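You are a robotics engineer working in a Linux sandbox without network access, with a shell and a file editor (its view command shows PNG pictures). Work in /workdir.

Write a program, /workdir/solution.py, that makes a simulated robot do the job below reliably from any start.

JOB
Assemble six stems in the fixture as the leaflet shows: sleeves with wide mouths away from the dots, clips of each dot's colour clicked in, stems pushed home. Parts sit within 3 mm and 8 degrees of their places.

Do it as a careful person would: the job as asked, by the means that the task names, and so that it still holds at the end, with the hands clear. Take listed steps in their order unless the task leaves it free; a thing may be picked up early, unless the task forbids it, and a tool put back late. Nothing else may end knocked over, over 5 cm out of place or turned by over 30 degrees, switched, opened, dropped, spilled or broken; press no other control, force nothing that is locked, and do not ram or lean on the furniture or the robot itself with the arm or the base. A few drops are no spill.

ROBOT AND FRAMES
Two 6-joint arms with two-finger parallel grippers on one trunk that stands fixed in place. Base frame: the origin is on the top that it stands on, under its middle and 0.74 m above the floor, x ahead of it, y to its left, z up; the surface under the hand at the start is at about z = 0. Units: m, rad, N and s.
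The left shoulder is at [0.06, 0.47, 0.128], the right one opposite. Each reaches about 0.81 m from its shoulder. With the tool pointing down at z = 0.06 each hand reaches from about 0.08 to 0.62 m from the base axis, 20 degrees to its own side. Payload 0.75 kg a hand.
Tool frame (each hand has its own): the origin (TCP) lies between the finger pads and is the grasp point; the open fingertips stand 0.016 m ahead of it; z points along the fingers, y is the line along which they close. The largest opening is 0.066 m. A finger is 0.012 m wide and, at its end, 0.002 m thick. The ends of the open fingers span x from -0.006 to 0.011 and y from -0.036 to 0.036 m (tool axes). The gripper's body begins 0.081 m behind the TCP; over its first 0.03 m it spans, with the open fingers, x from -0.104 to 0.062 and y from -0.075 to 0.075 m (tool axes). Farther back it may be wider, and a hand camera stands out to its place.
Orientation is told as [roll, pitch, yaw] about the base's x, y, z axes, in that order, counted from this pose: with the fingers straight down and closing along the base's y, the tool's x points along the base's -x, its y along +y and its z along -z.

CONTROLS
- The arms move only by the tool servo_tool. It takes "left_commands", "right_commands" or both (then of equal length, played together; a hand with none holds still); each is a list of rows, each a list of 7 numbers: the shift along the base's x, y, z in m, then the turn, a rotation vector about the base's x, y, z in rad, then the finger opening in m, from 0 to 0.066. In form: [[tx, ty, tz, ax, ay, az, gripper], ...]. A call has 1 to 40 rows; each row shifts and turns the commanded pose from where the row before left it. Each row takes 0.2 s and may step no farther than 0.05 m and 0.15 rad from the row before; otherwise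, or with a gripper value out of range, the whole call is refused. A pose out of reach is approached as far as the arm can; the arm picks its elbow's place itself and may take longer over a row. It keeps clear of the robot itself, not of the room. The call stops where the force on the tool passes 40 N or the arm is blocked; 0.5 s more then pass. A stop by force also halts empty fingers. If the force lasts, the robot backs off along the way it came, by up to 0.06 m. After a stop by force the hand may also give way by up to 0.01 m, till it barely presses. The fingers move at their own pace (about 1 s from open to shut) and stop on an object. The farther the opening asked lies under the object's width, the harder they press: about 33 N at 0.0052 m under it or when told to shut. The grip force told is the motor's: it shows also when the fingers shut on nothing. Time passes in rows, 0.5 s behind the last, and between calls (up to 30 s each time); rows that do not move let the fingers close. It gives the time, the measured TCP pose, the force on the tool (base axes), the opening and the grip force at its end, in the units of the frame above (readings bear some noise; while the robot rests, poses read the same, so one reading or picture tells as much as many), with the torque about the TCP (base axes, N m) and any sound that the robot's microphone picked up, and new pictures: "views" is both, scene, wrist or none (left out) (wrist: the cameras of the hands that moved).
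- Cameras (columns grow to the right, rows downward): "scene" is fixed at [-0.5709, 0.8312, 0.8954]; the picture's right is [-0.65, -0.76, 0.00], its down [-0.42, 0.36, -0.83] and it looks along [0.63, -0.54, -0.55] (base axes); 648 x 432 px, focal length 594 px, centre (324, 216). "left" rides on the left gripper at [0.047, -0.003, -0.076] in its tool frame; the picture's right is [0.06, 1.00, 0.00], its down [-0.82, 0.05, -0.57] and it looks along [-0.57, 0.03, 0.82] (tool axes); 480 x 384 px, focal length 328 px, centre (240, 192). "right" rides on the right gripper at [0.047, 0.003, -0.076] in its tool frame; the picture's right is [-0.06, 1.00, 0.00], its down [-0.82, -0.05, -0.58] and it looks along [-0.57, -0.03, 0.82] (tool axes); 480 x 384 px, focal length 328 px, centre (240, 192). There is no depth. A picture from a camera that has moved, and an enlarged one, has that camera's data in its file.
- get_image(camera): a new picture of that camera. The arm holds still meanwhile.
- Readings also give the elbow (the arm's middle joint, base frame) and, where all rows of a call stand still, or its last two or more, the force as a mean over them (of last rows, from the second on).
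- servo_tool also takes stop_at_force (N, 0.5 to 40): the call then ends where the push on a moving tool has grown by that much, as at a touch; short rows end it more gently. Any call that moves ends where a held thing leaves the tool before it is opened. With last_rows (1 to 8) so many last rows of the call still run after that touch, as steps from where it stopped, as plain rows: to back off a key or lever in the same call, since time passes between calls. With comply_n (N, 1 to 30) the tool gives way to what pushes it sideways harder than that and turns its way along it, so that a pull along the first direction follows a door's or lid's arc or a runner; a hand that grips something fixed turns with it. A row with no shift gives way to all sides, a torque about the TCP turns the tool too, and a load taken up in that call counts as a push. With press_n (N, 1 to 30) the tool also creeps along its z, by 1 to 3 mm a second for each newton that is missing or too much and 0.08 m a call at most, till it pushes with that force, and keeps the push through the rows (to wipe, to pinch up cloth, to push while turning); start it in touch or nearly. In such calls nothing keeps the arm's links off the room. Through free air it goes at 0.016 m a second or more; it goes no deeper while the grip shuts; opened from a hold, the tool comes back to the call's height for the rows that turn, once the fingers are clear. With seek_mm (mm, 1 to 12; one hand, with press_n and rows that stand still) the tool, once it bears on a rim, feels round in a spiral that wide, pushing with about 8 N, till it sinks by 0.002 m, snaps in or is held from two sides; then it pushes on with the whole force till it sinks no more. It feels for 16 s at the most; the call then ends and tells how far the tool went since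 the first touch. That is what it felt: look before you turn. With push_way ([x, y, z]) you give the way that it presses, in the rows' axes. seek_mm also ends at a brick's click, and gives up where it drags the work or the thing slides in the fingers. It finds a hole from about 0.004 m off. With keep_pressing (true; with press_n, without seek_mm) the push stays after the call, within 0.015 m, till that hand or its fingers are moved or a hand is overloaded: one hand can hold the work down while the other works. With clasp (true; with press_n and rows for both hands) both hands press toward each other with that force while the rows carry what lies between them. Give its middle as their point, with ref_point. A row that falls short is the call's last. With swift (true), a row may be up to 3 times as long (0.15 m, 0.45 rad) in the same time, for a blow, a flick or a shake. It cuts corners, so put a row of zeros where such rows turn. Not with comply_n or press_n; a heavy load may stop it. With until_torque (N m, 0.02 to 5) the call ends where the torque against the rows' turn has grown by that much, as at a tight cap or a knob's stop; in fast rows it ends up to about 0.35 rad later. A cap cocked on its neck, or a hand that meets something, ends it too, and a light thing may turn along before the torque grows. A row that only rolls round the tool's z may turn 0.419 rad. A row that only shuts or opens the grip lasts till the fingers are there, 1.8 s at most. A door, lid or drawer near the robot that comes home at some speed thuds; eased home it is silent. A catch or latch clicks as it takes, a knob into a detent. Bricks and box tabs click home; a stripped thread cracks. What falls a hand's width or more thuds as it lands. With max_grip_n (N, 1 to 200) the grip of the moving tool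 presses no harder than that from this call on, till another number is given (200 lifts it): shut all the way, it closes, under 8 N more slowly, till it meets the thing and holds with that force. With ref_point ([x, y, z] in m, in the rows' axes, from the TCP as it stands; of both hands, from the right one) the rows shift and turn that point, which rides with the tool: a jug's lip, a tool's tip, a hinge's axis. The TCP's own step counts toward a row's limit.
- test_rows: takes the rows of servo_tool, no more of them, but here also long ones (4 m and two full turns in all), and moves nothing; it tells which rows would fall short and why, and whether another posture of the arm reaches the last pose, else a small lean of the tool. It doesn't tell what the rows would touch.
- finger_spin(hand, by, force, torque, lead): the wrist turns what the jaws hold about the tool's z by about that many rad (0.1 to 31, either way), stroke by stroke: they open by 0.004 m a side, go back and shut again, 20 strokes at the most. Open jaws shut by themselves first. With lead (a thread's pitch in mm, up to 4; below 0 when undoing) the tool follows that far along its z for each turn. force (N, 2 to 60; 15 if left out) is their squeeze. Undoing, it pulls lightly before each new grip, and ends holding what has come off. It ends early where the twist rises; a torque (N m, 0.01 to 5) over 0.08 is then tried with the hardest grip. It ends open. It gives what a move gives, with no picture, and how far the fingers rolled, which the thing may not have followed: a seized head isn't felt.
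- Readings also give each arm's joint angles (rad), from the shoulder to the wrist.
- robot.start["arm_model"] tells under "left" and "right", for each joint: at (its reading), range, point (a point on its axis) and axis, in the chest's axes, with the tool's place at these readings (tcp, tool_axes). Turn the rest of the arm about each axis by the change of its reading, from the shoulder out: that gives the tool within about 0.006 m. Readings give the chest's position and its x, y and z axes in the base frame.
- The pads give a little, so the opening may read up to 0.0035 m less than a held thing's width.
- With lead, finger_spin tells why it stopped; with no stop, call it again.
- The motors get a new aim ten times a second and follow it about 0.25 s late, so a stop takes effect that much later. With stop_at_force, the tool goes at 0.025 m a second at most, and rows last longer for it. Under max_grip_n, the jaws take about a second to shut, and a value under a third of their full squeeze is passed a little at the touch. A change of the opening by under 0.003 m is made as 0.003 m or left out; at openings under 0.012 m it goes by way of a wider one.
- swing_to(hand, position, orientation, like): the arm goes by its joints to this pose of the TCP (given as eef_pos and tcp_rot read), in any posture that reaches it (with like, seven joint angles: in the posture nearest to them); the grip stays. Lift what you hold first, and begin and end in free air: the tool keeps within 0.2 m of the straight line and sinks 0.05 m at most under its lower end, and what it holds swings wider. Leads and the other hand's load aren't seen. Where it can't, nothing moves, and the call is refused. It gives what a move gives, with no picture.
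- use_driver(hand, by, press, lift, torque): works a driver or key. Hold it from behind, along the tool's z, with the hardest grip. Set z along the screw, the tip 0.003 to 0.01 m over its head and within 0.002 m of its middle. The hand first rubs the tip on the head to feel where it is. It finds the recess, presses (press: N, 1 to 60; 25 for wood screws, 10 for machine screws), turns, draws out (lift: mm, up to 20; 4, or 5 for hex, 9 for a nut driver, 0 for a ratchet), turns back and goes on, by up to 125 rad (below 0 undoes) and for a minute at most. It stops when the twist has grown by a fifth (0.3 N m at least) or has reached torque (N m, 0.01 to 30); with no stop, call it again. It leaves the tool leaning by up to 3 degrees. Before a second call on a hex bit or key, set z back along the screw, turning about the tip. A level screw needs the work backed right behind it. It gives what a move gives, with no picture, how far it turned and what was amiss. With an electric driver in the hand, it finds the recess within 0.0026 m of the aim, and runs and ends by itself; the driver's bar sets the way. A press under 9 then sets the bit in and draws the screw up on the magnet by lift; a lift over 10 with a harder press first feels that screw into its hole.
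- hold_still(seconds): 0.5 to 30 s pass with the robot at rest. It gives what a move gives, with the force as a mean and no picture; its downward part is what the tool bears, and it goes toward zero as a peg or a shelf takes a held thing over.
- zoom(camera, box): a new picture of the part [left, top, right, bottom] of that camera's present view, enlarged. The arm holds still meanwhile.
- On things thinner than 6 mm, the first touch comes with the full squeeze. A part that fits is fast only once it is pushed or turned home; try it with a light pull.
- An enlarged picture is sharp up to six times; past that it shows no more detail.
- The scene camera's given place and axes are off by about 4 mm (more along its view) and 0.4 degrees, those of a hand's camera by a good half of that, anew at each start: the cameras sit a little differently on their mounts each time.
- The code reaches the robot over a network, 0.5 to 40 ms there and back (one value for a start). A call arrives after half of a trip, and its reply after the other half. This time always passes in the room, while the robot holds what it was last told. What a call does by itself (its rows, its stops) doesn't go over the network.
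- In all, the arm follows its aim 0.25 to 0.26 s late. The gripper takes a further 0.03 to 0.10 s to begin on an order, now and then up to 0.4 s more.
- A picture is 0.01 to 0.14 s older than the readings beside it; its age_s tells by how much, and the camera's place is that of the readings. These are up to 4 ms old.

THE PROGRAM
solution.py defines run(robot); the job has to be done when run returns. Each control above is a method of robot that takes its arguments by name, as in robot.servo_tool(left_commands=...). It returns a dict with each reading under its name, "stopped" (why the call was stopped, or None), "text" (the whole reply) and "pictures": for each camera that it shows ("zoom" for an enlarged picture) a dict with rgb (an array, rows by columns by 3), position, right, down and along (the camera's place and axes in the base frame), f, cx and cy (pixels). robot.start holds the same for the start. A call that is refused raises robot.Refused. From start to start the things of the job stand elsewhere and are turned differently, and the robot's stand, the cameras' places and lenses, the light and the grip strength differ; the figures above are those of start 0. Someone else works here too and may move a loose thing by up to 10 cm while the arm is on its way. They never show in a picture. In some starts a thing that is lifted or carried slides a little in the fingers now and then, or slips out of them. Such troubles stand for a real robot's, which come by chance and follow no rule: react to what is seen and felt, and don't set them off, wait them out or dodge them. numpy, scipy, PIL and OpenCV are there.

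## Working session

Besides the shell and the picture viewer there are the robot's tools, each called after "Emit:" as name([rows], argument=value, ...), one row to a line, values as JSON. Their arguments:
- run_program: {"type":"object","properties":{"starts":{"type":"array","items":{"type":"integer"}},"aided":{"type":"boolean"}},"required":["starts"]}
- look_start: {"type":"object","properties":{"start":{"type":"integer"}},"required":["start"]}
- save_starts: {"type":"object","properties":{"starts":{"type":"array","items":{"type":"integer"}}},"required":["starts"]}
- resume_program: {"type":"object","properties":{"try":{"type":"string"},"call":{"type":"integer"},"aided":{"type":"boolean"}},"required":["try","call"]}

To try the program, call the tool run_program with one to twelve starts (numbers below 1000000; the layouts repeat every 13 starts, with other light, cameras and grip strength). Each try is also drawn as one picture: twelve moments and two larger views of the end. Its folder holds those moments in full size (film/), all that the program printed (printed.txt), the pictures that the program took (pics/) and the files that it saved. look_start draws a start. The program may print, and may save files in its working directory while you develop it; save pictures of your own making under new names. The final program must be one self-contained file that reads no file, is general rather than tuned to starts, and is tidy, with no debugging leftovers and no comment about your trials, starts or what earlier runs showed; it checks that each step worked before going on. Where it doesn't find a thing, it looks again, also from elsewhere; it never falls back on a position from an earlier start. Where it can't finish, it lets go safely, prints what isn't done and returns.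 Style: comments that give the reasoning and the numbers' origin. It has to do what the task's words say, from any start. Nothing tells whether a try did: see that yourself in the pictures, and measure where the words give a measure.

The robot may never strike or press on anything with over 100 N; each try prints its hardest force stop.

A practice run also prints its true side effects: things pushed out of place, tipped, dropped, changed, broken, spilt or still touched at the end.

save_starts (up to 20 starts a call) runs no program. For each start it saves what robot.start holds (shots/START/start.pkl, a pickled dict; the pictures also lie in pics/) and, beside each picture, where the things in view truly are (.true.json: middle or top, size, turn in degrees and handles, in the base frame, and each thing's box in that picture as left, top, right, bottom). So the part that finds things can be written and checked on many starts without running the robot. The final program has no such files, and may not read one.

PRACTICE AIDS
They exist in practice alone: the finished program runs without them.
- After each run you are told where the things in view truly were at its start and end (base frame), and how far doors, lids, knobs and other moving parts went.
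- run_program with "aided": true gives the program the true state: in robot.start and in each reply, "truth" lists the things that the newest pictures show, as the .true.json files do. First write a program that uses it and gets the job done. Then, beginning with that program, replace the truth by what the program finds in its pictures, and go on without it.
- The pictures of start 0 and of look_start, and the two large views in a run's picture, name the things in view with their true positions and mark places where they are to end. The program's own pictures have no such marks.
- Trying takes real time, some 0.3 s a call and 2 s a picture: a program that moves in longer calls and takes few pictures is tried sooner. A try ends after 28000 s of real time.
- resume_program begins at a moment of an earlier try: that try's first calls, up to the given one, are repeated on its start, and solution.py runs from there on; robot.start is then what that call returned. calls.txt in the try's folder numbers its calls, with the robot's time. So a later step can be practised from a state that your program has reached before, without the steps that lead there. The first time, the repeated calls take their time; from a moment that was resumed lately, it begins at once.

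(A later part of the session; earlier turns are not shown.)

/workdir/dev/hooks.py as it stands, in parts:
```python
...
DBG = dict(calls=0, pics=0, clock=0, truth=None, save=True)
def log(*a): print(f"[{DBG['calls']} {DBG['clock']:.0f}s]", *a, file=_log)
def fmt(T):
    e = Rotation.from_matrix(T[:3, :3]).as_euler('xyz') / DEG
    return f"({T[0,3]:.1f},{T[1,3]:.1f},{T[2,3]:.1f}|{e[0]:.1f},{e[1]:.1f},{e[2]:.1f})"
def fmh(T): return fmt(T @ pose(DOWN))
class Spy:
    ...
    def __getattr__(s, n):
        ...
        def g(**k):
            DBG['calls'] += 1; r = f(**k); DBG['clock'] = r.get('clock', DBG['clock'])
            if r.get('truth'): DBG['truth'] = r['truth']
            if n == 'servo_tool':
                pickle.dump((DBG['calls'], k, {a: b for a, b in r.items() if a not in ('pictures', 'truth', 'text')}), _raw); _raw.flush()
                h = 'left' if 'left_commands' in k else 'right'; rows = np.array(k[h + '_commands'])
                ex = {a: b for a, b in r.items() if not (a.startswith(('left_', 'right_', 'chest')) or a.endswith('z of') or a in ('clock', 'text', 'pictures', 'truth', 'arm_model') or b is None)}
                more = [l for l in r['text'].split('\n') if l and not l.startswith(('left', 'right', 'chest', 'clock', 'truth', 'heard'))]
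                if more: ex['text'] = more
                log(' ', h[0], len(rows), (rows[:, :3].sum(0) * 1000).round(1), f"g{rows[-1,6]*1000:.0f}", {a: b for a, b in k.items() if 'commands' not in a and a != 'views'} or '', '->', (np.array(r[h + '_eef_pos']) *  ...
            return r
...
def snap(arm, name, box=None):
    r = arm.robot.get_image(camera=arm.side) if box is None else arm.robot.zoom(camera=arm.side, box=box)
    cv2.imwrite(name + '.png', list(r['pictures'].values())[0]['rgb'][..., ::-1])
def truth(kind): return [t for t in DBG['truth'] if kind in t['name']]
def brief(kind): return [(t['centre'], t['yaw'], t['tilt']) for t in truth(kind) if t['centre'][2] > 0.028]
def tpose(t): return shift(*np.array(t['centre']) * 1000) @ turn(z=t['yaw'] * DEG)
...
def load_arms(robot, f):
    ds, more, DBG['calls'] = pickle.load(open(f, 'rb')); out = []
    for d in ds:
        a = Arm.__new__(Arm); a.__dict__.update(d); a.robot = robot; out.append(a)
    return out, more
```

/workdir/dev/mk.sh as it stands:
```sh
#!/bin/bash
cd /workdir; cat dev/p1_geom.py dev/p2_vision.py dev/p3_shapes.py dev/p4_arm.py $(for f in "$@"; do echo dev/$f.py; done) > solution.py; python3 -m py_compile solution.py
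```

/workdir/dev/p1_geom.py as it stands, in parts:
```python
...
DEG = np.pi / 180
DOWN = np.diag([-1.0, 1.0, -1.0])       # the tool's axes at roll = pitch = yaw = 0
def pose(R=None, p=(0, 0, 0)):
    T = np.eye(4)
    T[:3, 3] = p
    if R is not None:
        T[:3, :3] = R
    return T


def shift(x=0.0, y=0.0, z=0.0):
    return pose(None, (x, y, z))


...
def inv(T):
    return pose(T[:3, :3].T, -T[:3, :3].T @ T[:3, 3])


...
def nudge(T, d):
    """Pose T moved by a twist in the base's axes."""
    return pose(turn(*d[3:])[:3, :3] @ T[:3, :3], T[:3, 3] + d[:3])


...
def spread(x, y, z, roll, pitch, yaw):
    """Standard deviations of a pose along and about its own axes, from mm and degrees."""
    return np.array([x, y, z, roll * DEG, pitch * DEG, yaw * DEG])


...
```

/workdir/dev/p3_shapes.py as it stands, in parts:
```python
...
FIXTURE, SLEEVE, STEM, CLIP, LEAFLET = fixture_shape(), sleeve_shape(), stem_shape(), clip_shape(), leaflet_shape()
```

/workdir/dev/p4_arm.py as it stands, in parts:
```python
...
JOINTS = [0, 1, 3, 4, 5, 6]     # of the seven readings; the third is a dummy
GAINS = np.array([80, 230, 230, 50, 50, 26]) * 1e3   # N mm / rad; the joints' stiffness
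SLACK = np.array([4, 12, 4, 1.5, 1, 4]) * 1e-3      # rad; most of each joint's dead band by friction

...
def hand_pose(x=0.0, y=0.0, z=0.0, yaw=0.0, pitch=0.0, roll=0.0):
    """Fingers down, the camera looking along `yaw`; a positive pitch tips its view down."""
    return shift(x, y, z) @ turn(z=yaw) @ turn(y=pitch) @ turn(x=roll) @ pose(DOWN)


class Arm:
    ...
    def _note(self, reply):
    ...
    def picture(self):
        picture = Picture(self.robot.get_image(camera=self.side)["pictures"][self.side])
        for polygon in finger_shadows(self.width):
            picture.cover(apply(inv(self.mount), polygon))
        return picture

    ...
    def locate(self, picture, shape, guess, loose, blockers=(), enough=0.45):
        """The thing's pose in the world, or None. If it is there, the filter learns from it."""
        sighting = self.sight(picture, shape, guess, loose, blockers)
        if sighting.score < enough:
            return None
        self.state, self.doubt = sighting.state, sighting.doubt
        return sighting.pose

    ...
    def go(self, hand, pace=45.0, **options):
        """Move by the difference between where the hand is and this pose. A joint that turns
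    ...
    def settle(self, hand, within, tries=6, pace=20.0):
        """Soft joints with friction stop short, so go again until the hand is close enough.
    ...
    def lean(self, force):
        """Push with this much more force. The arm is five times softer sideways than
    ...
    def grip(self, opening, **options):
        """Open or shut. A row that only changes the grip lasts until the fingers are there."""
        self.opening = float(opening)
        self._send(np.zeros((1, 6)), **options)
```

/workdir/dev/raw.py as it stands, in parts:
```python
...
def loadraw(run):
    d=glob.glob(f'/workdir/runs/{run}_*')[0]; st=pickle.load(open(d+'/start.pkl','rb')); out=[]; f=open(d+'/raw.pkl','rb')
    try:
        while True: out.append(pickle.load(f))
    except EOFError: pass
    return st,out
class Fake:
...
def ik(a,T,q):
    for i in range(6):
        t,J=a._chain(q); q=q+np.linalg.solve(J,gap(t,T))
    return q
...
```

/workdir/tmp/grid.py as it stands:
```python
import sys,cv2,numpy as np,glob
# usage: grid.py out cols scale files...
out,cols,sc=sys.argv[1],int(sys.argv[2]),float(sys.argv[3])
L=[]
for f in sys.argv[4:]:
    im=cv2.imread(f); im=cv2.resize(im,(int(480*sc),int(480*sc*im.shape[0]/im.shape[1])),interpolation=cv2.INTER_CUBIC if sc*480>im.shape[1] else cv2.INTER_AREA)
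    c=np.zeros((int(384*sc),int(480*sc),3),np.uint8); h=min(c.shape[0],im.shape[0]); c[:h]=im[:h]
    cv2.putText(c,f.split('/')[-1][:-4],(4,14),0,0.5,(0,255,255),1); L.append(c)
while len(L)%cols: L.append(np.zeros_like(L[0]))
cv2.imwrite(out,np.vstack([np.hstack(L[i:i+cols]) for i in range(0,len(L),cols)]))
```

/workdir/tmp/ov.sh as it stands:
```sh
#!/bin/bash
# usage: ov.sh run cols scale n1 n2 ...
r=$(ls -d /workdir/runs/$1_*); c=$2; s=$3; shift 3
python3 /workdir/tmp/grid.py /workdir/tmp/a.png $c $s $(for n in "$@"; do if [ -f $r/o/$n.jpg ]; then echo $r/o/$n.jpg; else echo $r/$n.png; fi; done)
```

Emit:
resume_program(try="017_start7", call=155, aided=true)

```text
start 7: the program ran to its end; ended at 164 s after 29 calls; force stops 0; side effects: none; picture: runs/019_start7/film.png
truly, at the start (base frame, m): large grey sleeve middle [0.34, -0.191, 0.013], turned -87.0 degrees; thick orange stem middle [0.214, 0.333, 0.006], turned -96.0 degrees; large grey sleeve middle [0.303, -0.414, 0.013], turned 54.0 degrees; thick orange stem middle [0.147, 0.191, 0.006], turned -97.0 degrees; large grey sleeve middle [0.426, -0.428, 0.013], turned 1.0 degrees; thick orange stem middle [0.291, 0.358, 0.006], turned -86.0 degrees; large grey sleeve middle [-0.004, -0.236, 0.013], turned 74.0 degrees; thick orange stem middle [0.34, 0.399, 0.006], turned -94.0 degrees; large grey sleeve middle [0.432, -0.166, 0.013], turned -64.0 degrees; thick orange stem middle [0.385, 0.297, 0.006], turned -89.0 degrees; large grey sleeve middle [0.473, -0.281, 0.013], turned -168.0 degrees; thick orange stem middle [0.489, 0.413, 0.006], turned -91.0 degrees; red clip middle [0.211, -0.205, 0.02], turned -96.0 degrees; blue clip middle [0.203, -0.281, 0.02],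 turned -96.0 degrees; green clip middle [0.194, -0.357, 0.02], turned -96.0 degrees; blue clip middle [0.198, -0.319, 0.02], turned -96.0 degrees
truly, at the end (base frame, m): large grey sleeve middle [0.195, 0.001, 0.043], turned -90.0 degrees; thick orange stem middle [0.196, -0.01, 0.04], turned -90.0 degrees; large grey sleeve middle [0.303, -0.414, 0.013], turned 54.0 degrees; thick orange stem middle [0.147, 0.191, 0.006], turned -97.0 degrees; large grey sleeve middle [0.426, -0.428, 0.013], turned 1.0 degrees; large grey sleeve middle [-0.004, -0.236, 0.013], turned 74.0 degrees; thick orange stem middle [0.34, 0.399, 0.006], turned -94.0 degrees; large grey sleeve middle [0.432, -0.166, 0.013], turned -64.0 degrees; thick orange stem middle [0.385, 0.297, 0.006], turned -89.0 degrees; large grey sleeve middle [0.473, -0.281, 0.013], turned -168.0 degrees; thick orange stem middle [0.489, 0.413, 0.006], turned -91.0 degrees; red clip middle [0.195, -0.002, 0.055], turned -88.0 degrees; blue clip middle [0.203, -0.281, 0.02], turned -96.0 degrees; green clip middle [0.194, -0.357, 0.02], turned -96.0 degrees; blue clip middle [0.198, -0.319, 0.02], turned -96.0 degrees; green clip middle [0.19, -0.394, 0.02], turned -96.0 degrees
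```

```bash
cd /workdir && grep -m1 stopped runs/018_start7/log.txt | cut -c100-700; cat runs/019_start7/log.txt | cut -c1-250; tmp/ov.sh 019 4 0.8 s0 s110 s1 s3
```

```text
'stopped in row 3 (left hand): the force on the tool passed its limit at 52 N (the readings are from after the stop) (hand on the other arm); the commanded pose is now the measured one', 'stops so far': '1, the hardest at 52 N', 'stopped in row 3 (left hand)': 'the force on the tool passed its limit at 52 N (the readings are from after the stop) (hand on the other arm); the commanded pose is now the measured one', 'text': ['stops so far: 1, the hardest at 52 N', 'stopped in row 3 (left hand): the force on the tool passed its limit at 52 N (the readings are from after the stop) (hand on the othe
[156 148s]   l 1 [0. 0. 0.] g6  -> [193.6 140.3  92.9] F [1.6, -4.6, -1.2] w5.9 
[157 149s]   l 3 [  0.3  15.1 -22.9] g6  -> [194.6 155.5  71.2] F [3.0, -6.5, -1.0] w5.9 
[158 150s]   l 2 [ -2.9  -5.  -24.9] g6  -> [195.3 151.1  51.9] F [1.4, 0.3, 2.9] w5.9 
[159 151s]   l 2 [ 0.7 -2.1 10.7] g6  -> [195.  149.6  55.6] F [4.1, -3.5, -1.3] w5.9 
[161 153s]   l 4 [  0.  -14.4  -7.6] g6  -> [193.1 140.3  49.9] F [-1.4, 6.0, -0.6] w5.9 
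[161 153s] hand -130 (-135.0,-1.9,-11.5|-0.4,-19.3,0.1)
[162 153s] [([0.196, 0.021, 0.04], -90.0, 0)] [([0.195, 0.001, 0.043], -90.0, 0)]
[163 153s]   l 1 [-0.1 -4.9  2.7] g6  -> [192.8 135.7  51.9] F [-1.0, 4.3, 0.0] w5.9 
[163 153s] hand 4 (-130.1,-2.2,-9.4|0.0,-20.2,-0.1)
[164 153s] [([0.196, 0.019, 0.04], -90.0, 0)] [([0.195, 0.001, 0.043], -90.0, 0)]
[165 154s]   l 1 [-0.1 -4.8  2.7] g6  -> [192.1 131.5  54. ] F [-2.3, 4.5, -0.7] w5.9 
[165 154s] hand 8 (-125.7,-2.9,-7.3|0.3,-20.7,-0.2)
[166 154s] [([0.195, 0.014, 0.04], -90.0, 0)] [([0.195, 0.001, 0.043], -90.0, 0)]
[167 155s]   l 1 [-0.2 -4.8  2.7] g6  -> [192.3 126.   57.1] F [-1.5, 5.7, -0.8] w5.9 
[167 155s] hand 12 (-119.8,-2.7,-4.2|0.7,-21.8,-0.3)
[168 155s] [([0.196, 0.008, 0.04], -90.0, 0)] [([0.195, 0.001, 0.043], -90.0, 0)]
[169 156s]   l 1 [-0.3 -4.7  2.8] g6  -> [192.  122.   58.9] F [-2.9, 5.3, -0.1] w5.9 
[169 156s] hand 16 (-115.5,-3.2,-2.4|0.7,-22.8,-0.5)
[170 156s] [([0.195, 0.004, 0.04], -90.0, 0)] [([0.195, 0.001, 0.043], -90.0, 0)]
[171 156s]   l 1 [-0.3 -4.6  2.8] g6  -> [192.3 117.9  61.9] F [-2.1, 5.6, -0.5] w5.9 
[171 156s] hand 20 (-111.1,-2.9,0.6|1.1,-23.4,-0.6)
[172 156s] [([0.195, -0.001, 0.04], -90.0, 0)] [([0.195, 0.001, 0.043], -90.0, 0)]
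[173 157s]   l 1 [-0.4 -4.6  2.8] g6  -> [192.2 112.5  63.8] F [-1.0, 4.4, -0.8] w5.9 
[173 157s] hand 24 (-105.2,-3.1,2.6|1.6,-24.7,-0.5)
[174 157s] [([0.196, -0.003, 0.04], -90.0, 0)] [([0.195, 0.001, 0.043], -90.0, 0)]
[175 158s]   l 1 [-0.4 -4.5  2.8] g6  -> [191.5 108.7  66.5] F [-2.3, 5.5, 0.9] w5.9 
[175 158s] hand 28 (-101.2,-3.8,5.3|1.9,-25.3,-0.9)
[176 158s] [([0.196, -0.003, 0.04], -90.0, 0)] [([0.195, 0.001, 0.043], -90.0, 0)]
[177 159s]   l 1 [-0.5 -4.4  2.8] g6  -> [190.4 104.5  68.6] F [-2.5, 3.8, -1.2] w5.9 
[177 159s] hand 32 (-96.7,-4.9,7.5|2.3,-26.2,-1.3)
[178 159s] [([0.196, -0.003, 0.04], -90.0, 0)] [([0.195, 0.001, 0.043], -90.0, 0)]
[179 160s]   l 6 [  4.   34.9 -22.9] g6  -> [193.8 128.7  53.5] F [0.2, -1.5, 2.8] w5.9 
[179 160s] hand (-122.9,-1.3,-7.9|0.3,-20.6,-0.3)
[180 161s]   l 2 [ -0.2 -26.7   3.3] g6  -> [192.8 109.   50.5] F [-2.6, 5.9, -1.3] w5.9 
[181 162s]   l 2 [ 5.1 -3.9 38.2] g6  -> [194.4 105.   81. ] F [-0.6, 0.7, -4.9] w5.9 
[182 164s]   l 1 [0. 0. 0.] g66  -> [194.4 105.3  81.4] F [-0.9, 0.1, -4.6] w65.9 
[184 164s]    match stem pic184 score 0.49 n 109 d [ -5.2   1.    0.1 -15.3  -0.4  -0.3] fat 0.18 0.17s
[184 164s] stem (30.1,0.6,-1.0|-15.3,-0.3,-0.3) [([0.196, -0.01, 0.04], -90.0, 0)] [([0.195, 0.001, 0.043], -90.0, 0)][ WARN:0@0.011] global loadsave.cpp:275 findDecoder imread_('/workdir/runs/019_start7/s110.png'): can't open/read file: check file path/integrity
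Traceback (most recent call last):
  File "/workdir/tmp/grid.py", line 6, in <module>
    im=cv2.imread(f); im=cv2.resize(im,(int(480*sc),int(480*sc*im.shape[0]/im.shape[1])),interpolation=cv2.INTER_CUBIC if sc*480>im.shape[1] else cv2.INTER_AREA)
                                                               ^^^^^^^^
AttributeError: 'NoneType' object has no attribute 'shape'
```

View /workdir/tmp/a.png

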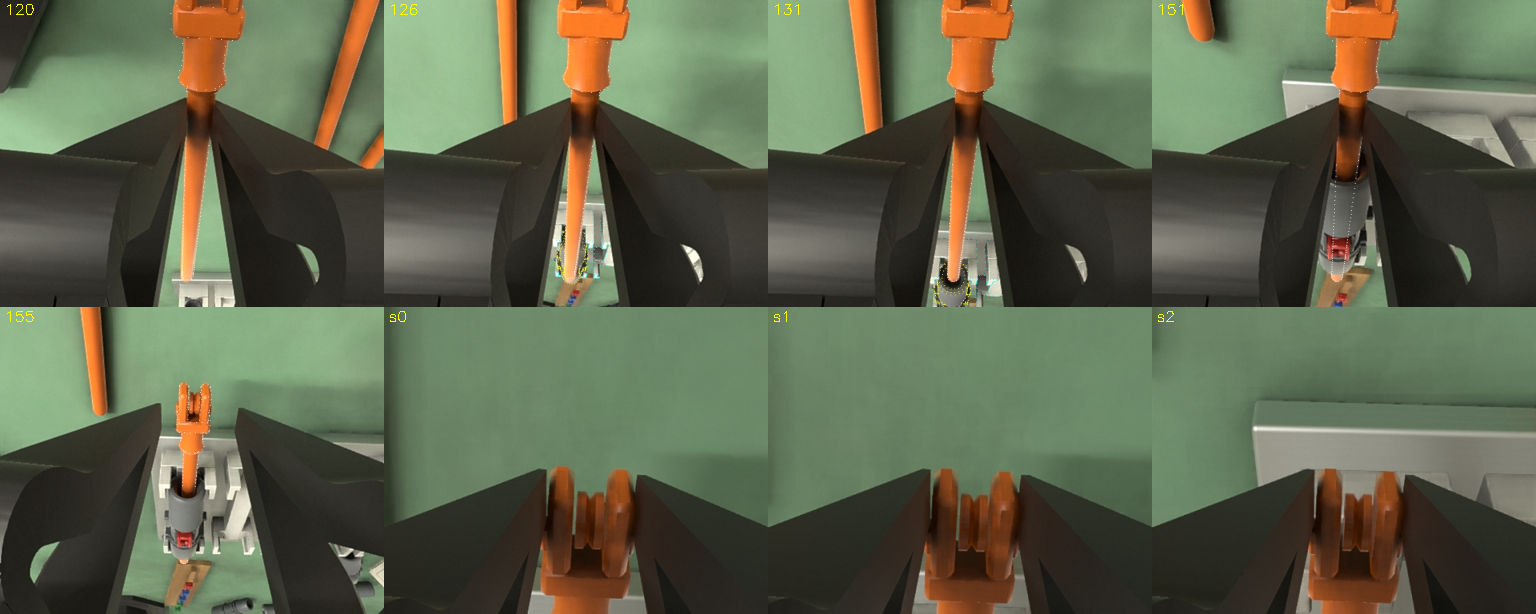

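```bash
cd /workdir && cat > dev/lag.py <<'E'
from raw import *
np.set_printoptions(precision=0,formatter=dict(float=lambda x:f'{x:5.0f}'))
def chainrun(parts,h):
    st=loadraw(parts[0][0])[0]; a=Arm(Fake(st),h); rd=lambda r:pose(Rotation.from_euler('xyz',r[h+'_tcp_rot']).as_matrix()@DOWN,np.array(r[h+'_eef_pos'])*1000)
    C=rd(st); D=[]
    for run,lo,hi in parts:
      for n,k,r in loadraw(run)[1]:
        if h+'_commands' not in k or not lo<n<=hi: continue
        for row in k[h+'_commands']: C=nudge(C,np.r_[np.array(row[:3])*1000,row[3:6]])
        q0=np.array(r[h+'_joint angles'])[JOINTS]; q=ik(a,rd(r),q0)
        D.append((n,ik(a,C,q),q,len(k[h+'_commands'])))
    return a,[np.array(x) for x in zip(*D)]
if __name__=='__main__':
  for h in('left','right'):
    a,(n,c,q,L)=chainrun([('013',0,80),('017',80,155),('019',155,999)],h)
    print(h)
    for i in range(1,len(n)): print(n[i],L[i],'dq',(q[i]-q[i-1])*1000,'lag',(c[i]-q[i])*1000,np.round(q[i,1:3],2).tolist())
E
python3 dev/lag.py
```

```text
left
5 10 dq [  143   196   -62    25  -144  1169] lag [    1     6   -21    10     2    -0] [0.27, 1.48]
7 10 dq [ -252   -72   247   258  -344 -1401] lag [    1   -11    -7    -9    -4     2] [0.2, 1.73]
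9 22 dq [  243   437  -785  -248   550  2963] lag [    0   -14     5    11   -26    -1] [0.64, 0.94]
11 11 dq [ -638  -833   828    43   -11 -1679] lag [  -12    -6     6    10    -0   -16] [-0.2, 1.77]
103 15 dq [ -223  -374   644   189  -288 -1970] lag [   16    -2    11   -14   -27    16] [-0.57, 2.41]
104 2 dq [   15   -12    15   -10   -36    24] lag [   32     2    12   -21   -31    29] [-0.58, 2.43]
106 3 dq [  -16   125   190    25  -289   -97] lag [   33    24     4   -15   -37    35] [-0.46, 2.62]
108 1 dq [    0    10     1     1    -2    -1] lag [   32    14     3   -15   -35    36] [-0.45, 2.62]
109 3 dq [   31    75    55    12  -159    -2] lag [   38    18     5   -15   -34    36] [-0.37, 2.67]
110 1 dq [    4     2     6    -0     6    -2] lag [   34    15    -0   -19   -30    42] [-0.37, 2.68]
111 1 dq [    4    -2     2    -1   -15     8] lag [   30    17    -2   -23   -27    42] [-0.37, 2.68]
112 2 dq [  -10    20     7    10   -14   -28] lag [   24    18     1   -20   -29    40] [-0.35, 2.69]
113 1 dq [   -1     9     3    -2   -14     1] lag [   24    21     3   -13   -31    33] [-0.34, 2.69]
114 1 dq [    1     9     5     5   -15     2] lag [   23    23     3   -12   -31    24] [-0.33, 2.7]
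115 1 dq [   -0    10     6     6   -16    -6] lag [   23    25     1   -12   -31    22] [-0.32, 2.7]
116 1 dq [    0     3     0     1    -3    -1] lag [   23    35     6    -7   -44    15] [-0.32, 2.7]
117 1 dq [   -2    -1     0     2     5    -5] lag [   24    20    -0   -17   -30    30] [-0.32, 2.7]
118 1 dq [    0    -0    -0    -1     3    -3] lag [   24    20     0   -16   -33    33] [-0.32, 2.7]
119 3 dq [   -0  -185  -104   -55   287    88] lag [   24     4   -15   -23   -18    37] [-0.51, 2.6]
121 5 dq [  641   208  -208   -20  -140   728] lag [   15    28   -25   -15   -11    22] [-0.3, 2.39]
122 2 dq [   14    -6    -5     3   -15    21] lag [   15     9   -19   -11   -17    14] [-0.3, 2.39]
123 2 dq [    2    13     0     6   -13    -9] lag [   12    23   -12   -14    -8     6] [-0.29, 2.39]
124 2 dq [    1   -16    -1   -11    17    -4] lag [    5     6    -6   -11   -16    11] [-0.31, 2.39]
125 2 dq [   -2    10     6     7   -16     6] lag [    2    27    -7    -8   -10    17] [-0.3, 2.39]
127 2 dq [    8    97    55    26  -149   -15] lag [   18    29    -2   -11   -21    16] [-0.2, 2.45]
129 2 dq [   46    38   -26   -30    -6    68] lag [   15    24   -21   -20   -10    21] [-0.16, 2.42]
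130 2 dq [    1    -8   -14    -8    11    -7] lag [   12     5   -18   -16   -11    16] [-0.17, 2.41]
132 3 dq [   29    40   -30   -12    -2    39] lag [   17    24   -25   -18    -4    29] [-0.13, 2.38]
134 4 dq [   32    40   -52    -9     5    43] lag [   13    18   -23   -20    -1    28] [-0.09, 2.32]
136 3 dq [   22    33   -43   -10     8    30] lag [   16    18   -22   -20    -6    30] [-0.06, 2.28]
138 4 dq [   29    37   -43    -8    -5    37] lag [   14    21   -26   -20    -3    25] [-0.02, 2.24]
140 4 dq [   24    37   -45   -11     2    34] lag [   11    25   -33   -15     9    15] [0.02, 2.19]
142 3 dq [   17    47   -62    -3    25    16] lag [   11    21   -29   -15     2    15] [0.06, 2.13]
144 3 dq [   20    40   -50    -7     7    26] lag [   11    16   -26   -16     0    15] [0.1, 2.08]
146 3 dq [   20    29   -43   -13     4    23] lag [    9    20   -34   -11     7    16] [0.13, 2.04]
148 3 dq [   16    46   -63     1    18    24] lag [    7    18   -34   -12    10    14] [0.18, 1.97]
150 3 dq [   12    36   -59    -8    22    21] lag [    8    18   -32   -12     8    12] [0.21, 1.92]
152 1 dq [    3     2    -5    -4     6     9] lag [    5    16   -27    -7     2     3] [0.22, 1.91]
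153 2 dq [   -0   -20   -31    -0    45    -4] lag [    5   -10   -24   -14     3    13] [0.2, 1.88]
154 4 dq [  -68  -229   219    -3    -0   -67] lag [    1    -1    -5   -13     0    12] [-0.03, 2.1]
156 1 dq [   -1     0     0    -0     4    -1] lag [    1    -1    -5   -13    -4    13] [-0.03, 2.1]
157 3 dq [  -60   -53   178   153  -221  -176] lag [    2     1    -3    -8    -7    14] [-0.09, 2.28]
158 2 dq [    4    61     6    27   -54   -20] lag [   14    18    -5   -16    -8    17] [-0.02, 2.28]
159 2 dq [    7   -11    -0   -10    -4    12] lag [   12    -3    -4   -16    -6    17] [-0.03, 2.28]
161 4 dq [   20    42   -33   -10     5    22] lag [   13    20   -26   -18    -0    21] [0.01, 2.25]
163 1 dq [    8     1    -5     2   -12     3] lag [   12    18   -26   -15    -0    19] [0.01, 2.25]
165 1 dq [    8     1    -7    -0    -6     8] lag [   10    17   -25   -10    -6    11] [0.01, 2.24]
167 1 dq [    7    -0    -7     3   -13     3] lag [    9    17   -23    -8    -5     8] [0.01, 2.23]
169 1 dq [    2     1    -3    20   -11   -18] lag [   14    15   -26   -24    -6    26] [0.01, 2.23]
171 1 dq [    6    -0    -8    -4    -6     8] lag [   14    15   -23   -15   -12    18] [0.01, 2.22]
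173 1 dq [    8     1    -2     8   -25     3] lag [   12    14   -27   -19     1    16] [0.01, 2.22]
175 1 dq [    6    -1    -7     2    -5    -0] lag [   13    14   -26   -17    -5    16] [0.01, 2.21]
177 1 dq [    9     0    -4     3   -13     0] lag [   10    14   -28   -15    -4    17] [0.01, 2.21]
179 6 dq [  -39    10    18   -35    76     3] lag [   -3    14    -5   -16     4     9] [0.02, 2.23]
180 2 dq [   32    64   -78   -35    28    65] lag [    1    12   -25   -11     9     4] [0.08, 2.15]
181 2 dq [   -4   -54   -48   -18    86    17] lag [   -6    -5   -27   -13     8    14] [0.03, 2.1]
182 1 dq [   -1     0    -3    -2     7     1] lag [   -5    -5   -24   -12     1    12] [0.03, 2.1]
right
14 11 dq [  144   178   -41    24  -172  1256] lag [    4     5   -25     5     7     2] [0.29, 1.46]
16 10 dq [ -251   -78   262   259  -358 -1396] lag [    3   -23     1    -4    -7     1] [0.21, 1.72]
18 22 dq [  238   455  -827  -229   590  2945] lag [    1   -21    13    11   -23     2] [0.66, 0.89]
20 20 dq [ -331  -456   717     4  -238 -2989] lag [   -1   -31    14    -9    -7    -5] [0.21, 1.61]
21 1 dq [   -2   -50    97    -1  -116   -14] lag [    1   -31    17   -11   -13     4] [0.16, 1.71]
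23 3 dq [   19    66   130    -5  -201    19] lag [    7    -3    12   -15   -11    14] [0.22, 1.84]
25 1 dq [   -0     1     3     0    -4    -0] lag [    8    -4     8   -15    -6    15] [0.22, 1.84]
26 3 dq [    0    52    42   -10   -90     2] lag [    9     3     8   -20   -13    21] [0.28, 1.88]
27 1 dq [   -0     5     2    -7   -15     3] lag [   10    -2     6   -13    -7    19] [0.28, 1.88]
28 2 dq [    1    18     4     8   -13     1] lag [   11    -3     9   -15   -12    19] [0.3, 1.89]
29 1 dq [    1    -1     4     0    -3     0] lag [   11    -2     5   -15    -9    19] [0.3, 1.89]
30 3 dq [   -0   -96   -77     4   171    -3] lag [   10   -24   -13   -15     3    10] [0.2, 1.81]
32 7 dq [  471   110  -234   -14   132   527] lag [    7    -0   -14    -5     3    12] [0.31, 1.58]
33 2 dq [   -6   -10     4    22   -15    -7] lag [    0   -25     2    -2     3     1] [0.3, 1.58]
34 2 dq [   -2    -2     5     6     8   -11] lag [    4   -25     6    -6    -0     7] [0.3, 1.59]
36 3 dq [   39   199  -232    -0    42    43] lag [    8     3   -27    -6     8    11] [0.5, 1.36]
37 2 dq [    0    18   -14     1   -16    -5] lag [    8    -1   -19    -6     4     4] [0.52, 1.34]
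38 1 dq [   -0     5   -10     0    11    -3] lag [    9    -6   -10    -6    -1     8] [0.52, 1.33]
39 1 dq [   -0     0    -0     2     3    -1] lag [    9    -7    -9    -8     4    13] [0.52, 1.33]
40 1 dq [    1    -0     1    -2    -1     1] lag [    8    -6   -10    -6    10    16] [0.52, 1.33]
41 1 dq [   -0     1    -1     2    12     3] lag [    8    -7    -9    -9     3    16] [0.52, 1.33]
42 1 dq [   -0     1    -1    -0     0     5] lag [    8    -8    -8   -11    -4    11] [0.53, 1.33]
43 3 dq [   -0    -5    28    -3   -50    -8] lag [    9   -30     2   -10    -1     7] [0.52, 1.36]
44 4 dq [    0     3    20    -5   -20     9] lag [    9    -1    -4    -4     3    10] [0.52, 1.38]
45 4 dq [   -1    12     3     8   -13   -10] lag [   11     2    -4    -5     1     6] [0.54, 1.38]
46 2 dq [   -0     0    -0     0    -0    -0] lag [   12     5    -2    -6    -3    18] [0.54, 1.38]
47 1 dq [    0     7    -1     2    -6     1] lag [   12    -2    -1    -9     4    17] [0.54, 1.38]
48 2 dq [    1   -26   -66    -1   101     8] lag [   11   -33   -10    -8     4    10] [0.52, 1.32]
49 1 dq [    1    -0    -3    -0     3     1] lag [   10   -33    -7    -8     1     9] [0.52, 1.31]
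50 3 dq [  -34  -192   187     1    -7   -36] lag [    8   -28     4    -7    -1     6] [0.32, 1.5]
52 5 dq [ -216  -435   585   -10  -155  -115] lag [   11   -19     7   -14     0    20] [-0.11, 2.09]
53 2 dq [    0    18    12    -9   -12    16] lag [   12     3     4   -11     1    24] [-0.09, 2.1]
55 2 dq [   23    63    85    -6  -148    58] lag [   18    12     3   -11   -10    29] [-0.03, 2.18]
57 1 dq [    2     4     4    -0    -7     3] lag [   16     9    -1   -11    -3    25] [-0.03, 2.19]
58 2 dq [    2    55    20    -9   -67     3] lag [   18     5     5   -12    -7    16] [0.03, 2.21]
59 1 dq [   -0    11    12    -1   -36   -10] lag [   19     3     6   -13    -4    21] [0.04, 2.22]
61 1 dq [    0     1     3     0    -4     0] lag [   18     2     3   -13    -0    21] [0.04, 2.22]
63 3 dq [    7  -104   -73    -4   178     2] lag [   12   -16   -10    -3     3    12] [-0.06, 2.15]
66 6 dq [  175   354  -596    41   221    20] lag [   15     5   -21    -7     4     9] [0.29, 1.55]
67 2 dq [    4     0   -17    -2     5    -4] lag [   19   -23   -11   -13    -2    14] [0.29, 1.54]
68 1 dq [    4     1    -2     0     3     2] lag [   16   -24   -10    -6     4    13] [0.29, 1.53]
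70 2 dq [   22   101   -46    -4   -45    18] lag [   14    -3   -16   -12    -1    21] [0.39, 1.49]
71 2 dq [    1     1   -11    -8    -4     9] lag [    2   -29   -14    -8    -0    16] [0.4, 1.48]
73 3 dq [    3    91  -102    15    16     7] lag [   12    -4   -14    -4     1    11] [0.49, 1.38]
74 1 dq [    0    -0     1     5    -9    -1] lag [   12    -4   -15    -1     8     2] [0.49, 1.38]
75 1 dq [   -0    -0    -0     9     1   -12] lag [   12    -3   -15    -9    13     7] [0.49, 1.38]
76 1 dq [   -0     1    -2    -7    10    -1] lag [   13    -5   -13    -9     7    11] [0.49, 1.37]
77 1 dq [    0     0    -1    -0     0     0] lag [   13    -5   -13    -8     3    16] [0.49, 1.37]
78 1 dq [    0    -0     1    -1    -3     1] lag [   12    -5   -13    -6     2    19] [0.49, 1.37]
81 2 dq [   -0     6    -1     1   -10     6] lag [   13    -5     0   -12     1    18] [0.49, 1.37]
82 2 dq [   -0     2    12    -2    -9    -0] lag [   14    -6     0   -14     2    17] [0.5, 1.39]
83 1 dq [    2     1     3    -5    -3     3] lag [   12    -7     1   -11     2    13] [0.5, 1.39]
84 1 dq [    3    -1     3    -5    -3     3] lag [    9    -6    -2    -6     5    10] [0.5, 1.39]
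85 2 dq [    0   -10   -26     1    48    -1] lag [    9   -31   -11    -8    -3    12] [0.49, 1.36]
87 1 dq [   -0    -3    -1    -1    -5    -0] lag [    9   -28   -10    -7     2    12] [0.48, 1.36]
88 2 dq [   -1     2     2    10    -3    13] lag [   -0     2   -17    -4     7    18] [0.49, 1.37]
89 1 dq [   -6    14    -4     3     5     6] lag [    0    -2   -19    -5     7    11] [0.5, 1.36]
90 2 dq [   -2    -1    -7     4     3   -12] lag [    3   -27   -16    -8     5     7] [0.5, 1.36]
91 3 dq [   -1     2     3    -4   -10    -1] lag [   13    -4     3   -11    -3    20] [0.5, 1.36]
92 1 dq [    0     0     6    -2    -7     2] lag [   12     5     2   -11     4    19] [0.5, 1.36]
93 1 dq [   -0     1    -0    -1    -1    -1] lag [   12    13     7   -11     5    19] [0.5, 1.36]
94 1 dq [    0     2     1    -1    -2     1] lag [   12    20    11   -10     7    19] [0.5, 1.36]
96 3 dq [    1     0    -2    -1     3     2] lag [   11    -6    -2    -7     3    17] [0.5, 1.36]
97 2 dq [    1    -1   -33     0    71     1] lag [   10   -28   -17    -7     5    17] [0.5, 1.33]
98 1 dq [   -0     1    -5     1     5     3] lag [   10   -29   -12    -8     0    14] [0.5, 1.32]
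101 2 dq [   -0   -16   -73     0    92     8] lag [   10   -31   -14    -8    -0     8] [0.49, 1.25]
102 14 dq [ -837  -514   531   -55   -33   735] lag [   -7     2   -12    -1     3     4] [-0.03, 1.78]
```

```bash
cd /workdir && sed -i 's/SLACK = np.array(\[4, 12, 4, 1.5, 1, 4\])/SLACK = np.array([4, 12, 8, 1.5, 3, 4])/' dev/p4_arm.py && cat > dev/x7.py <<'E'
def run(robot):
    robot = Spy(robot); (R, L), m = load_arms(robot, '/workdir/runs/017_start7/f.ck'); a = L; S = m['S']
    at = lambda x: S @ hand_pose(x, 0, -7, 0, -20 * DEG)
    a.grip(6); a.go(shift(z=15) @ at(-175)); a.go(at(-160)); snap(a, 's0'); short = 0
    for x in (-145, -130, -115, -105, -100, -96, -93, -90, -87, -84, -81, -78, -75):
        a.go(at(x), 6); log('hand', x, fmh(inv(S) @ a.hand)); snap(a, f's{-x}'); log(brief('stem'), brief('sleeve'))
        short = short + 1 if (inv(S) @ a.hand)[0, 3] < x - 2 else 0
        if short == 2 and x > -110: break
    n = 0
    for f in range(8):
        a.lean(np.array([0, -3., -.3])); n += 3; log('hand', n, fmh(inv(S) @ a.hand)); heard = a.reply.get('heard'); snap(a, 's1'); log(brief('stem'), brief('sleeve'))
        if heard: break
    a.lean(np.array([0, n, n / 10])); log('hand', fmh(inv(S) @ a.hand))
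    a.go(at(-110)); a.go(shift(0, 0, 25) @ at(-110)); a.grip(66); snap(a, 's3', [120, 60, 360, 252]); p = a.picture()
    T = a.locate(p, STEM, S @ shift(34.8, 0, -1), spread(3, 1, .5, 10, .3, 1), [(FIXTURE, np.eye(4)), (SLEEVE, S)]); log('stem', fmt(inv(S) @ T), brief('stem'), brief('sleeve'))
E
dev/mk.sh hooks x7
```

```text
(no output)
```

Emit:
resume_program(try="017_start7", call=155, aided=true)

```text
start 7: the program ran to its end; ended at 175 s after 52 calls; force stops 1, the hardest at 40 N; side effects: none; picture: runs/020_start7/film.png
truly, at the start (base frame, m): large grey sleeve middle [0.34, -0.191, 0.013], turned -87.0 degrees; thick orange stem middle [0.214, 0.333, 0.006], turned -96.0 degrees; large grey sleeve middle [0.303, -0.414, 0.013], turned 54.0 degrees; thick orange stem middle [0.147, 0.191, 0.006], turned -97.0 degrees; large grey sleeve middle [0.426, -0.428, 0.013], turned 1.0 degrees; thick orange stem middle [0.291, 0.358, 0.006], turned -86.0 degrees; large grey sleeve middle [-0.004, -0.236, 0.013], turned 74.0 degrees; thick orange stem middle [0.34, 0.399, 0.006], turned -94.0 degrees; large grey sleeve middle [0.432, -0.166, 0.013], turned -64.0 degrees; thick orange stem middle [0.385, 0.297, 0.006], turned -89.0 degrees; large grey sleeve middle [0.473, -0.281, 0.013], turned -168.0 degrees; thick orange stem middle [0.489, 0.413, 0.006], turned -91.0 degrees; red clip middle [0.211, -0.205, 0.02], turned -96.0 degrees; blue clip middle [0.203, -0.281, 0.02], turned -96.0 degrees; green clip middle [0.194, -0.357, 0.02], turned -96.0 degrees; blue clip middle [0.198, -0.319, 0.02], turned -96.0 degrees
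truly, at the end (base frame, m): large grey sleeve middle [0.195, 0.002, 0.043], turned -90.0 degrees; thick orange stem middle [0.196, -0.031, 0.04], turned -90.0 degrees; large grey sleeve middle [0.303, -0.414, 0.013], turned 54.0 degrees; thick orange stem middle [0.147, 0.191, 0.006], turned -97.0 degrees; large grey sleeve middle [0.426, -0.428, 0.013], turned 1.0 degrees; large grey sleeve middle [-0.004, -0.236, 0.013], turned 74.0 degrees; thick orange stem middle [0.34, 0.399, 0.006], turned -94.0 degrees; large grey sleeve middle [0.432, -0.166, 0.013], turned -64.0 degrees; thick orange stem middle [0.385, 0.297, 0.006], turned -89.0 degrees; large grey sleeve middle [0.473, -0.281, 0.013], turned -168.0 degrees; thick orange stem middle [0.489, 0.413, 0.006], turned -91.0 degrees; red clip middle [0.195, -0.001, 0.055], turned -88.0 degrees; blue clip middle [0.203, -0.281, 0.02], turned -96.0 degrees; green clip middle [0.194, -0.357, 0.02], turned -96.0 degrees; blue clip middle [0.198, -0.319, 0.02], turned -96.0 degrees; green clip middle [0.19, -0.394, 0.02], turned -96.0 degrees
```

```bash
cd /workdir && cat runs/020_start7/log.txt | cut -c1-200; tmp/ov.sh 020 4 0.8 s0 s115 s1 s3
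```

```text
[156 148s]   l 1 [0. 0. 0.] g6  -> [193.7 140.3  92.9] F [0.7, -3.7, -1.3] w5.9 
[157 149s]   l 3 [ -0.4  40.8 -24. ] g6  -> [194.3 180.4  70.6] F [2.5, -5.5, -1.4] w5.9 
[158 150s]   l 2 [  0.6 -20.  -18.9] g6  -> [194.9 167.6  52.1] F [-2.8, 4.7, 0.1] w5.9 
[160 152s]   l 4 [  0.2 -17.    2.2] g6  -> [195.3 150.   53.3] F [-1.4, 6.7, 0.6] w5.9 
[160 152s] hand -145 (-144.6,0.4,-8.1|0.2,-20.0,0.2)
[161 152s] [([0.196, 0.021, 0.04], -90.0, 0)] [([0.195, 0.001, 0.043], -90.0, 0)]
[162 153s]   l 4 [ -1.2 -13.7   0.8] g6  -> [194.4 137.4  54.4] F [-1.4, 6.0, -0.7] w5.9 
[162 153s] hand -130 (-131.9,-0.5,-7.0|0.2,-19.9,-0.3)
[163 153s] [([0.196, 0.02, 0.04], -90.0, 0)] [([0.195, 0.001, 0.043], -90.0, 0)]
[164 154s]   l 3 [  0.6 -16.8  -0. ] g6  -> [194.8 120.1  54. ] F [-2.1, 6.3, -0.3] w5.9 
[164 154s] hand -115 (-114.6,-0.3,-7.5|-0.5,-19.8,0.0)
[165 154s] [([0.196, 0.003, 0.04], -90.0, 0)] [([0.195, 0.001, 0.043], -90.0, 0)]
[166 155s]   l 3 [  1.  -10.2   0.7] g6  -> [195.9 109.9  54.3] F [-1.3, 5.7, -0.7] w5.9 
[166 155s] hand -105 (-104.0,1.0,-7.0|0.4,-20.3,0.0)
[167 155s] [([0.195, -0.007, 0.04], -90.0, 0)] [([0.195, 0.001, 0.043], -90.0, 0)]
[168 156s]   l 2 [-1.6 -3.3 -0.3] g6  -> [194.3 106.7  53.7] F [-1.8, 7.0, -0.6] w5.9 
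[168 156s] hand -100 (-101.0,-0.7,-7.7|0.0,-19.7,-0.1)
[169 156s] [([0.195, -0.01, 0.04], -90.0, 0)] [([0.195, 0.001, 0.043], -90.0, 0)]
[170 157s]   l 2 [ 0.7 -5.   0.7] g6  -> [194.7 102.2  54. ] F [-2.2, 5.8, -0.2] w5.9 
[170 157s] hand -96 (-96.5,-0.3,-7.4|-0.1,-19.9,0.0)
[171 157s] [([0.195, -0.015, 0.04], -90.0, 0)] [([0.195, 0.001, 0.043], -90.0, 0)]
[172 158s]   l 2 [ 0.5 -3.3  0.3] g6  -> [194.9  98.4  54.8] F [-1.6, 6.5, -1.4] w5.9 
[172 158s] hand -93 (-92.6,-0.2,-6.6|-0.3,-20.0,0.3)
[173 158s] [([0.195, -0.019, 0.04], -90.0, 0)] [([0.195, 0.001, 0.043], -90.0, 0)]
[174 159s]   l 1 [ 0.1 -2.6 -0.4] g6  -> [194.8  96.5  53.8] F [-1.8, 6.4, 0.1] w5.9 
[174 159s] hand -90 (-90.7,-0.3,-7.6|-0.1,-20.0,-0.1)
[175 159s] [([0.195, -0.021, 0.04], -90.0, 0)] [([0.195, 0.001, 0.043], -90.0, 0)]
[176 160s]   l 2 [-0.5 -2.8  0.2] g6  -> [194.2  93.6  54.3] F [-3.0, 6.1, -0.7] w5.9 
[176 160s] hand -87 (-87.8,-0.8,-7.1|-0.1,-19.8,0.0)
[177 160s] [([0.195, -0.024, 0.04], -90.0, 0)] [([0.195, 0.001, 0.043], -90.0, 0)]
[178 161s]   l 1 [ 0.8 -3.7  0.1] g6  -> [195.7  90.5  54.4] F [-2.3, 6.9, -1.3] w5.9 
[178 161s] hand -84 (-84.7,0.7,-7.0|-0.1,-19.8,0.0)
[179 161s] [([0.196, -0.027, 0.04], -90.0, 0)] [([0.195, 0.001, 0.043], -90.0, 0)]
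[180 162s]   l 2 [ 0.  -4.5  0.3] g6  -> [195.9  86.2  53.8] F [-1.8, 7.3, 0.9] w5.9 
[180 162s] hand -81 (-80.3,0.9,-7.6|0.2,-20.0,-0.1)
[181 162s] [([0.195, -0.031, 0.04], -90.0, 0)] [([0.195, 0.001, 0.043], -90.0, 0)]
[182 163s]   l 2 [-1.6 -1.4  0.2] g6  -> [195.1  85.8  53.1] F [-2.9, 9.1, -0.7] w5.9 
[182 163s] hand -78 (-80.0,0.1,-8.2|0.1,-19.6,0.1)
[183 163s] [([0.195, -0.031, 0.04], -90.0, 0)] [([0.195, 0.001, 0.043], -90.0, 0)]
[184 164s]   l 2 [-0.4 -5.1  1.4] g6  -> [193.7  85.4  51.7] F [-2.2, 14.9, 1.1] w5.9 
[184 164s] hand -75 (-79.9,-1.3,-9.7|-0.4,-19.0,-0.3)
[185 164s] [([0.195, -0.031, 0.044], -90.0, 3)] [([0.195, 0.001, 0.043], -90.0, 0)]
[186 164s]   l 1 [-0.6 -3.9  2.1] g6  -> [194.1  85.3  51.6] F [-3.0, 16.7, 2.1] w5.9 
[186 164s] hand 3 (-79.8,-0.9,-9.8|-0.4,-19.0,-0.3)
[187 164s] [([0.195, -0.031, 0.044], -90.0, 3)] [([0.195, 0.001, 0.043], -90.0, 0)]
[188 165s]   l 1 [-0.6 -3.9  2.1] g6  -> [194.2  85.2  51.5] F [-3.6, 22.5, 2.6] w5.9 
[188 165s] hand 6 (-79.7,-0.8,-9.9|-0.4,-19.0,-0.4)
[189 165s] [([0.195, -0.031, 0.044], -90.0, 3)] [([0.195, 0.001, 0.043], -90.0, 0)]
[190 166s]   l 1 [-0.6 -3.9  2.1] g6  -> [196.   85.3  51.7] F [-1.2, 25.5, 5.6] w5.9 
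[190 166s] hand 9 (-79.7,1.0,-9.7|-0.3,-19.2,-0.0)
[191 166s] [([0.195, -0.031, 0.044], -90.0, 3)] [([0.195, 0.001, 0.043], -90.0, 0)]
[192 166s]   l 1 [-0.6 -3.9  2.1] g6  -> [197.7  85.2  51.5] F [-1.8, 28.8, 7.1] w5.9 
[192 166s] hand 12 (-79.6,2.7,-9.9|-0.2,-19.2,0.1)
[193 166s] [([0.195, -0.031, 0.044], -90.0, 3)] [([0.195, 0.001, 0.043], -90.0, 0)]
[194 167s]   l 1 [-0.6 -3.9  2.1] g6  -> [198.5  85.2  51. ] F [-2.0, 33.7, 6.8] w5.9 
[194 167s] hand 15 (-79.5,3.6,-10.4|0.2,-19.2,-0.1)
[195 167s] [([0.195, -0.031, 0.044], -90.0, 3)] [([0.195, 0.001, 0.043], -90.0, 0)]
[196 168s]   l 1 [-0.6 -3.9  2.1] g6  -> [200.4  85.5  50.9] F [-0.6, 1.8, 0.3] w5.9 {'stopped': 'stopped in row 1 (left hand): the force on the tool passed its limit at 40 N (the readings are from af
[196 168s] hand 18 (-79.9,5.4,-10.5|0.1,-19.2,-0.2)
[197 168s] [([0.195, -0.031, 0.046], -90.0, 4)] [([0.195, 0.002, 0.044], -90.0, 1)]
[198 169s]   l 1 [-0.6 -3.9  2.1] g6  -> [200.8  85.3  51. ] F [1.3, 3.4, 1.2] w5.9 {'stops so far': '1, the hardest at 40 N', 'text': ['stops so far: 1, the hardest at 40 N']}
[198 169s] hand 21 (-79.6,5.8,-10.4|0.2,-19.3,-0.3)
[199 169s] [([0.195, -0.031, 0.047], -90.0, 5)] [([0.195, 0.001, 0.044], -90.0, 2)]
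[200 170s]   l 1 [-0.6 -3.9  2.1] g6  -> [201.1  85.3  50.8] F [1.7, 6.9, 3.4] w5.9 {'stops so far': '1, the hardest at 40 N', 'text': ['stops so far: 1, the hardest at 40 N']}
[200 170s] hand 24 (-79.6,6.2,-10.6|0.4,-19.3,-0.3)
[201 170s] [([0.195, -0.031, 0.046], -90.0, 4)] [([0.195, 0.001, 0.044], -90.0, 2)]
[202 171s]   l 5 [  5.2  31.1 -17. ] g6  -> [202.8 103.5  43.2] F [-0.2, -1.5, 2.3] w5.9 {'stops so far': '1, the hardest at 40 N', 'text': ['stops so far: 1, the hardest at 40 N']}
[202 171s] hand (-99.2,8.0,-18.3|-1.2,-15.6,0.5)
[203 172s]   l 2 [-6.7  9.6 19. ] g6  -> [197.  114.8  55.9] F [1.7, -6.5, -0.9] w5.9 {'stops so far': '1, the hardest at 40 N', 'text': ['stops so far: 1, the hardest at 40 N']}
[204 173s]   l 2 [-0.7 -3.4 28. ] g6  -> [193.1 116.6  78.7] F [-0.1, 0.8, -4.6] w5.9 {'stops so far': '1, the hardest at 40 N', 'text': ['stops so far: 1, the hardest at 40 N']}
[205 175s]   l 1 [0. 0. 0.] g66  -> [193.1 116.8  79.5] F [0.3, 0.4, -3.8] w65.9 {'stops so far': '1, the hardest at 40 N', 'text': ['stops so far: 1, the hardest at 40 N']}
[207 175s]    match stem pic207 score 0.65 n 109 d [-0.5  0.9 -0.7  0.7  0.5  0.3] fat 0.49 0.13s
[207 175s] stem (34.4,0.4,-1.1|0.6,0.3,0.3) [([0.196, -0.031, 0.04], -90.0, 0)] [([0.195, 0.002, 0.043], -90.0, 0)]
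```

View /workdir/tmp/a.png

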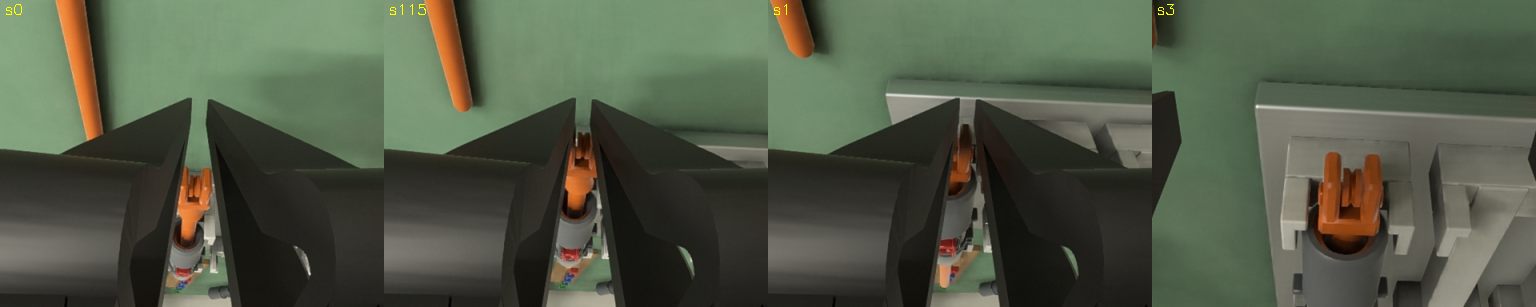

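View /workdir/runs/020_start7/film.png

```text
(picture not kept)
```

View /workdir/runs/020_start7/s3.png

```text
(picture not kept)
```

```bash
cd /workdir && python3 - <<'E'
s=open('dev/hooks.py').read()
s=s.replace("a.robot = robot; out.append(a)","a.robot = robot; a._note(robot.start); out.append(a)")
s=s.replace("if t['centre'][2] > 0.028]","if t['centre'][2] > 0.028]").replace("[(t['centre'], t['yaw'], t['tilt']) for","[(t['centre'], t['yaw'], t['tilt'], t['foot_top_z']) for")
s=s.replace("'truth', 'heard'))]","'truth', 'heard', 'stop'))]").replace("a.startswith(('left_', 'right_', 'chest'))","a.startswith(('left_', 'right_', 'chest', 'stops so', 'stopped in'))")
open('dev/hooks.py','w').write(s)
E
cat > dev/x8.py <<'E'
def run(robot):
    robot = Spy(robot); (R, L), m = load_arms(robot, '/workdir/runs/017_start7/f.ck'); a = L; S = m['S']; a.opening = 66.; DBG['calls'] = 207
    p = a.picture(); a.locate(p, FIXTURE, np.eye(4), np.zeros(6), [(SLEEVE, S)]); S = a.locate(p, SLEEVE, S, spread(1, 1, .3, 1, .5, .5), [(FIXTURE, np.eye(4))])
    at = lambda x, z: S @ hand_pose(x, 0, z, 0, -12 * DEG)
    a.grip(28); a.go(at(-70, 20)); a.settle(at(-70, 12), (1, 3)); a.go(at(-70, -2), 6); a.settle(at(-70, -7.5), (1, 1)); a.grip(0); log('hand', fmh(inv(S) @ a.hand)); snap(a, 's0'); log(brief('stem'), brief('sleeve'))
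    for z in (-5.0, -3.5):
        a.go(at(-110, z), 6)
        for x in (-95, -85, -78, -73, -70, -68):
            a.go(at(x, z), 6); log('hand', x, fmh(inv(S) @ a.hand)); snap(a, 's1'); log(brief('stem'), brief('sleeve'))
        n = 0
        for f in range(7):
            a.lean(np.array([0, -3., 0])); n += 3; log('hand', n, fmh(inv(S) @ a.hand)); heard = a.reply.get('heard'); snap(a, 's2'); log(brief('stem'), brief('sleeve'))
            if heard or a.force[1] > 33: break
        a.lean(np.array([0, n, 0])); log('hand', fmh(inv(S) @ a.hand))
        if heard: break
    a.grip(28); a.go(shift(0, 0, 35) @ a.hand); a.grip(66); snap(a, 's3', [120, 60, 360, 252]); p = a.picture(); log(brief('stem'), brief('sleeve'))
E
dev/mk.sh hooks x8
```

```text
(no output)
```

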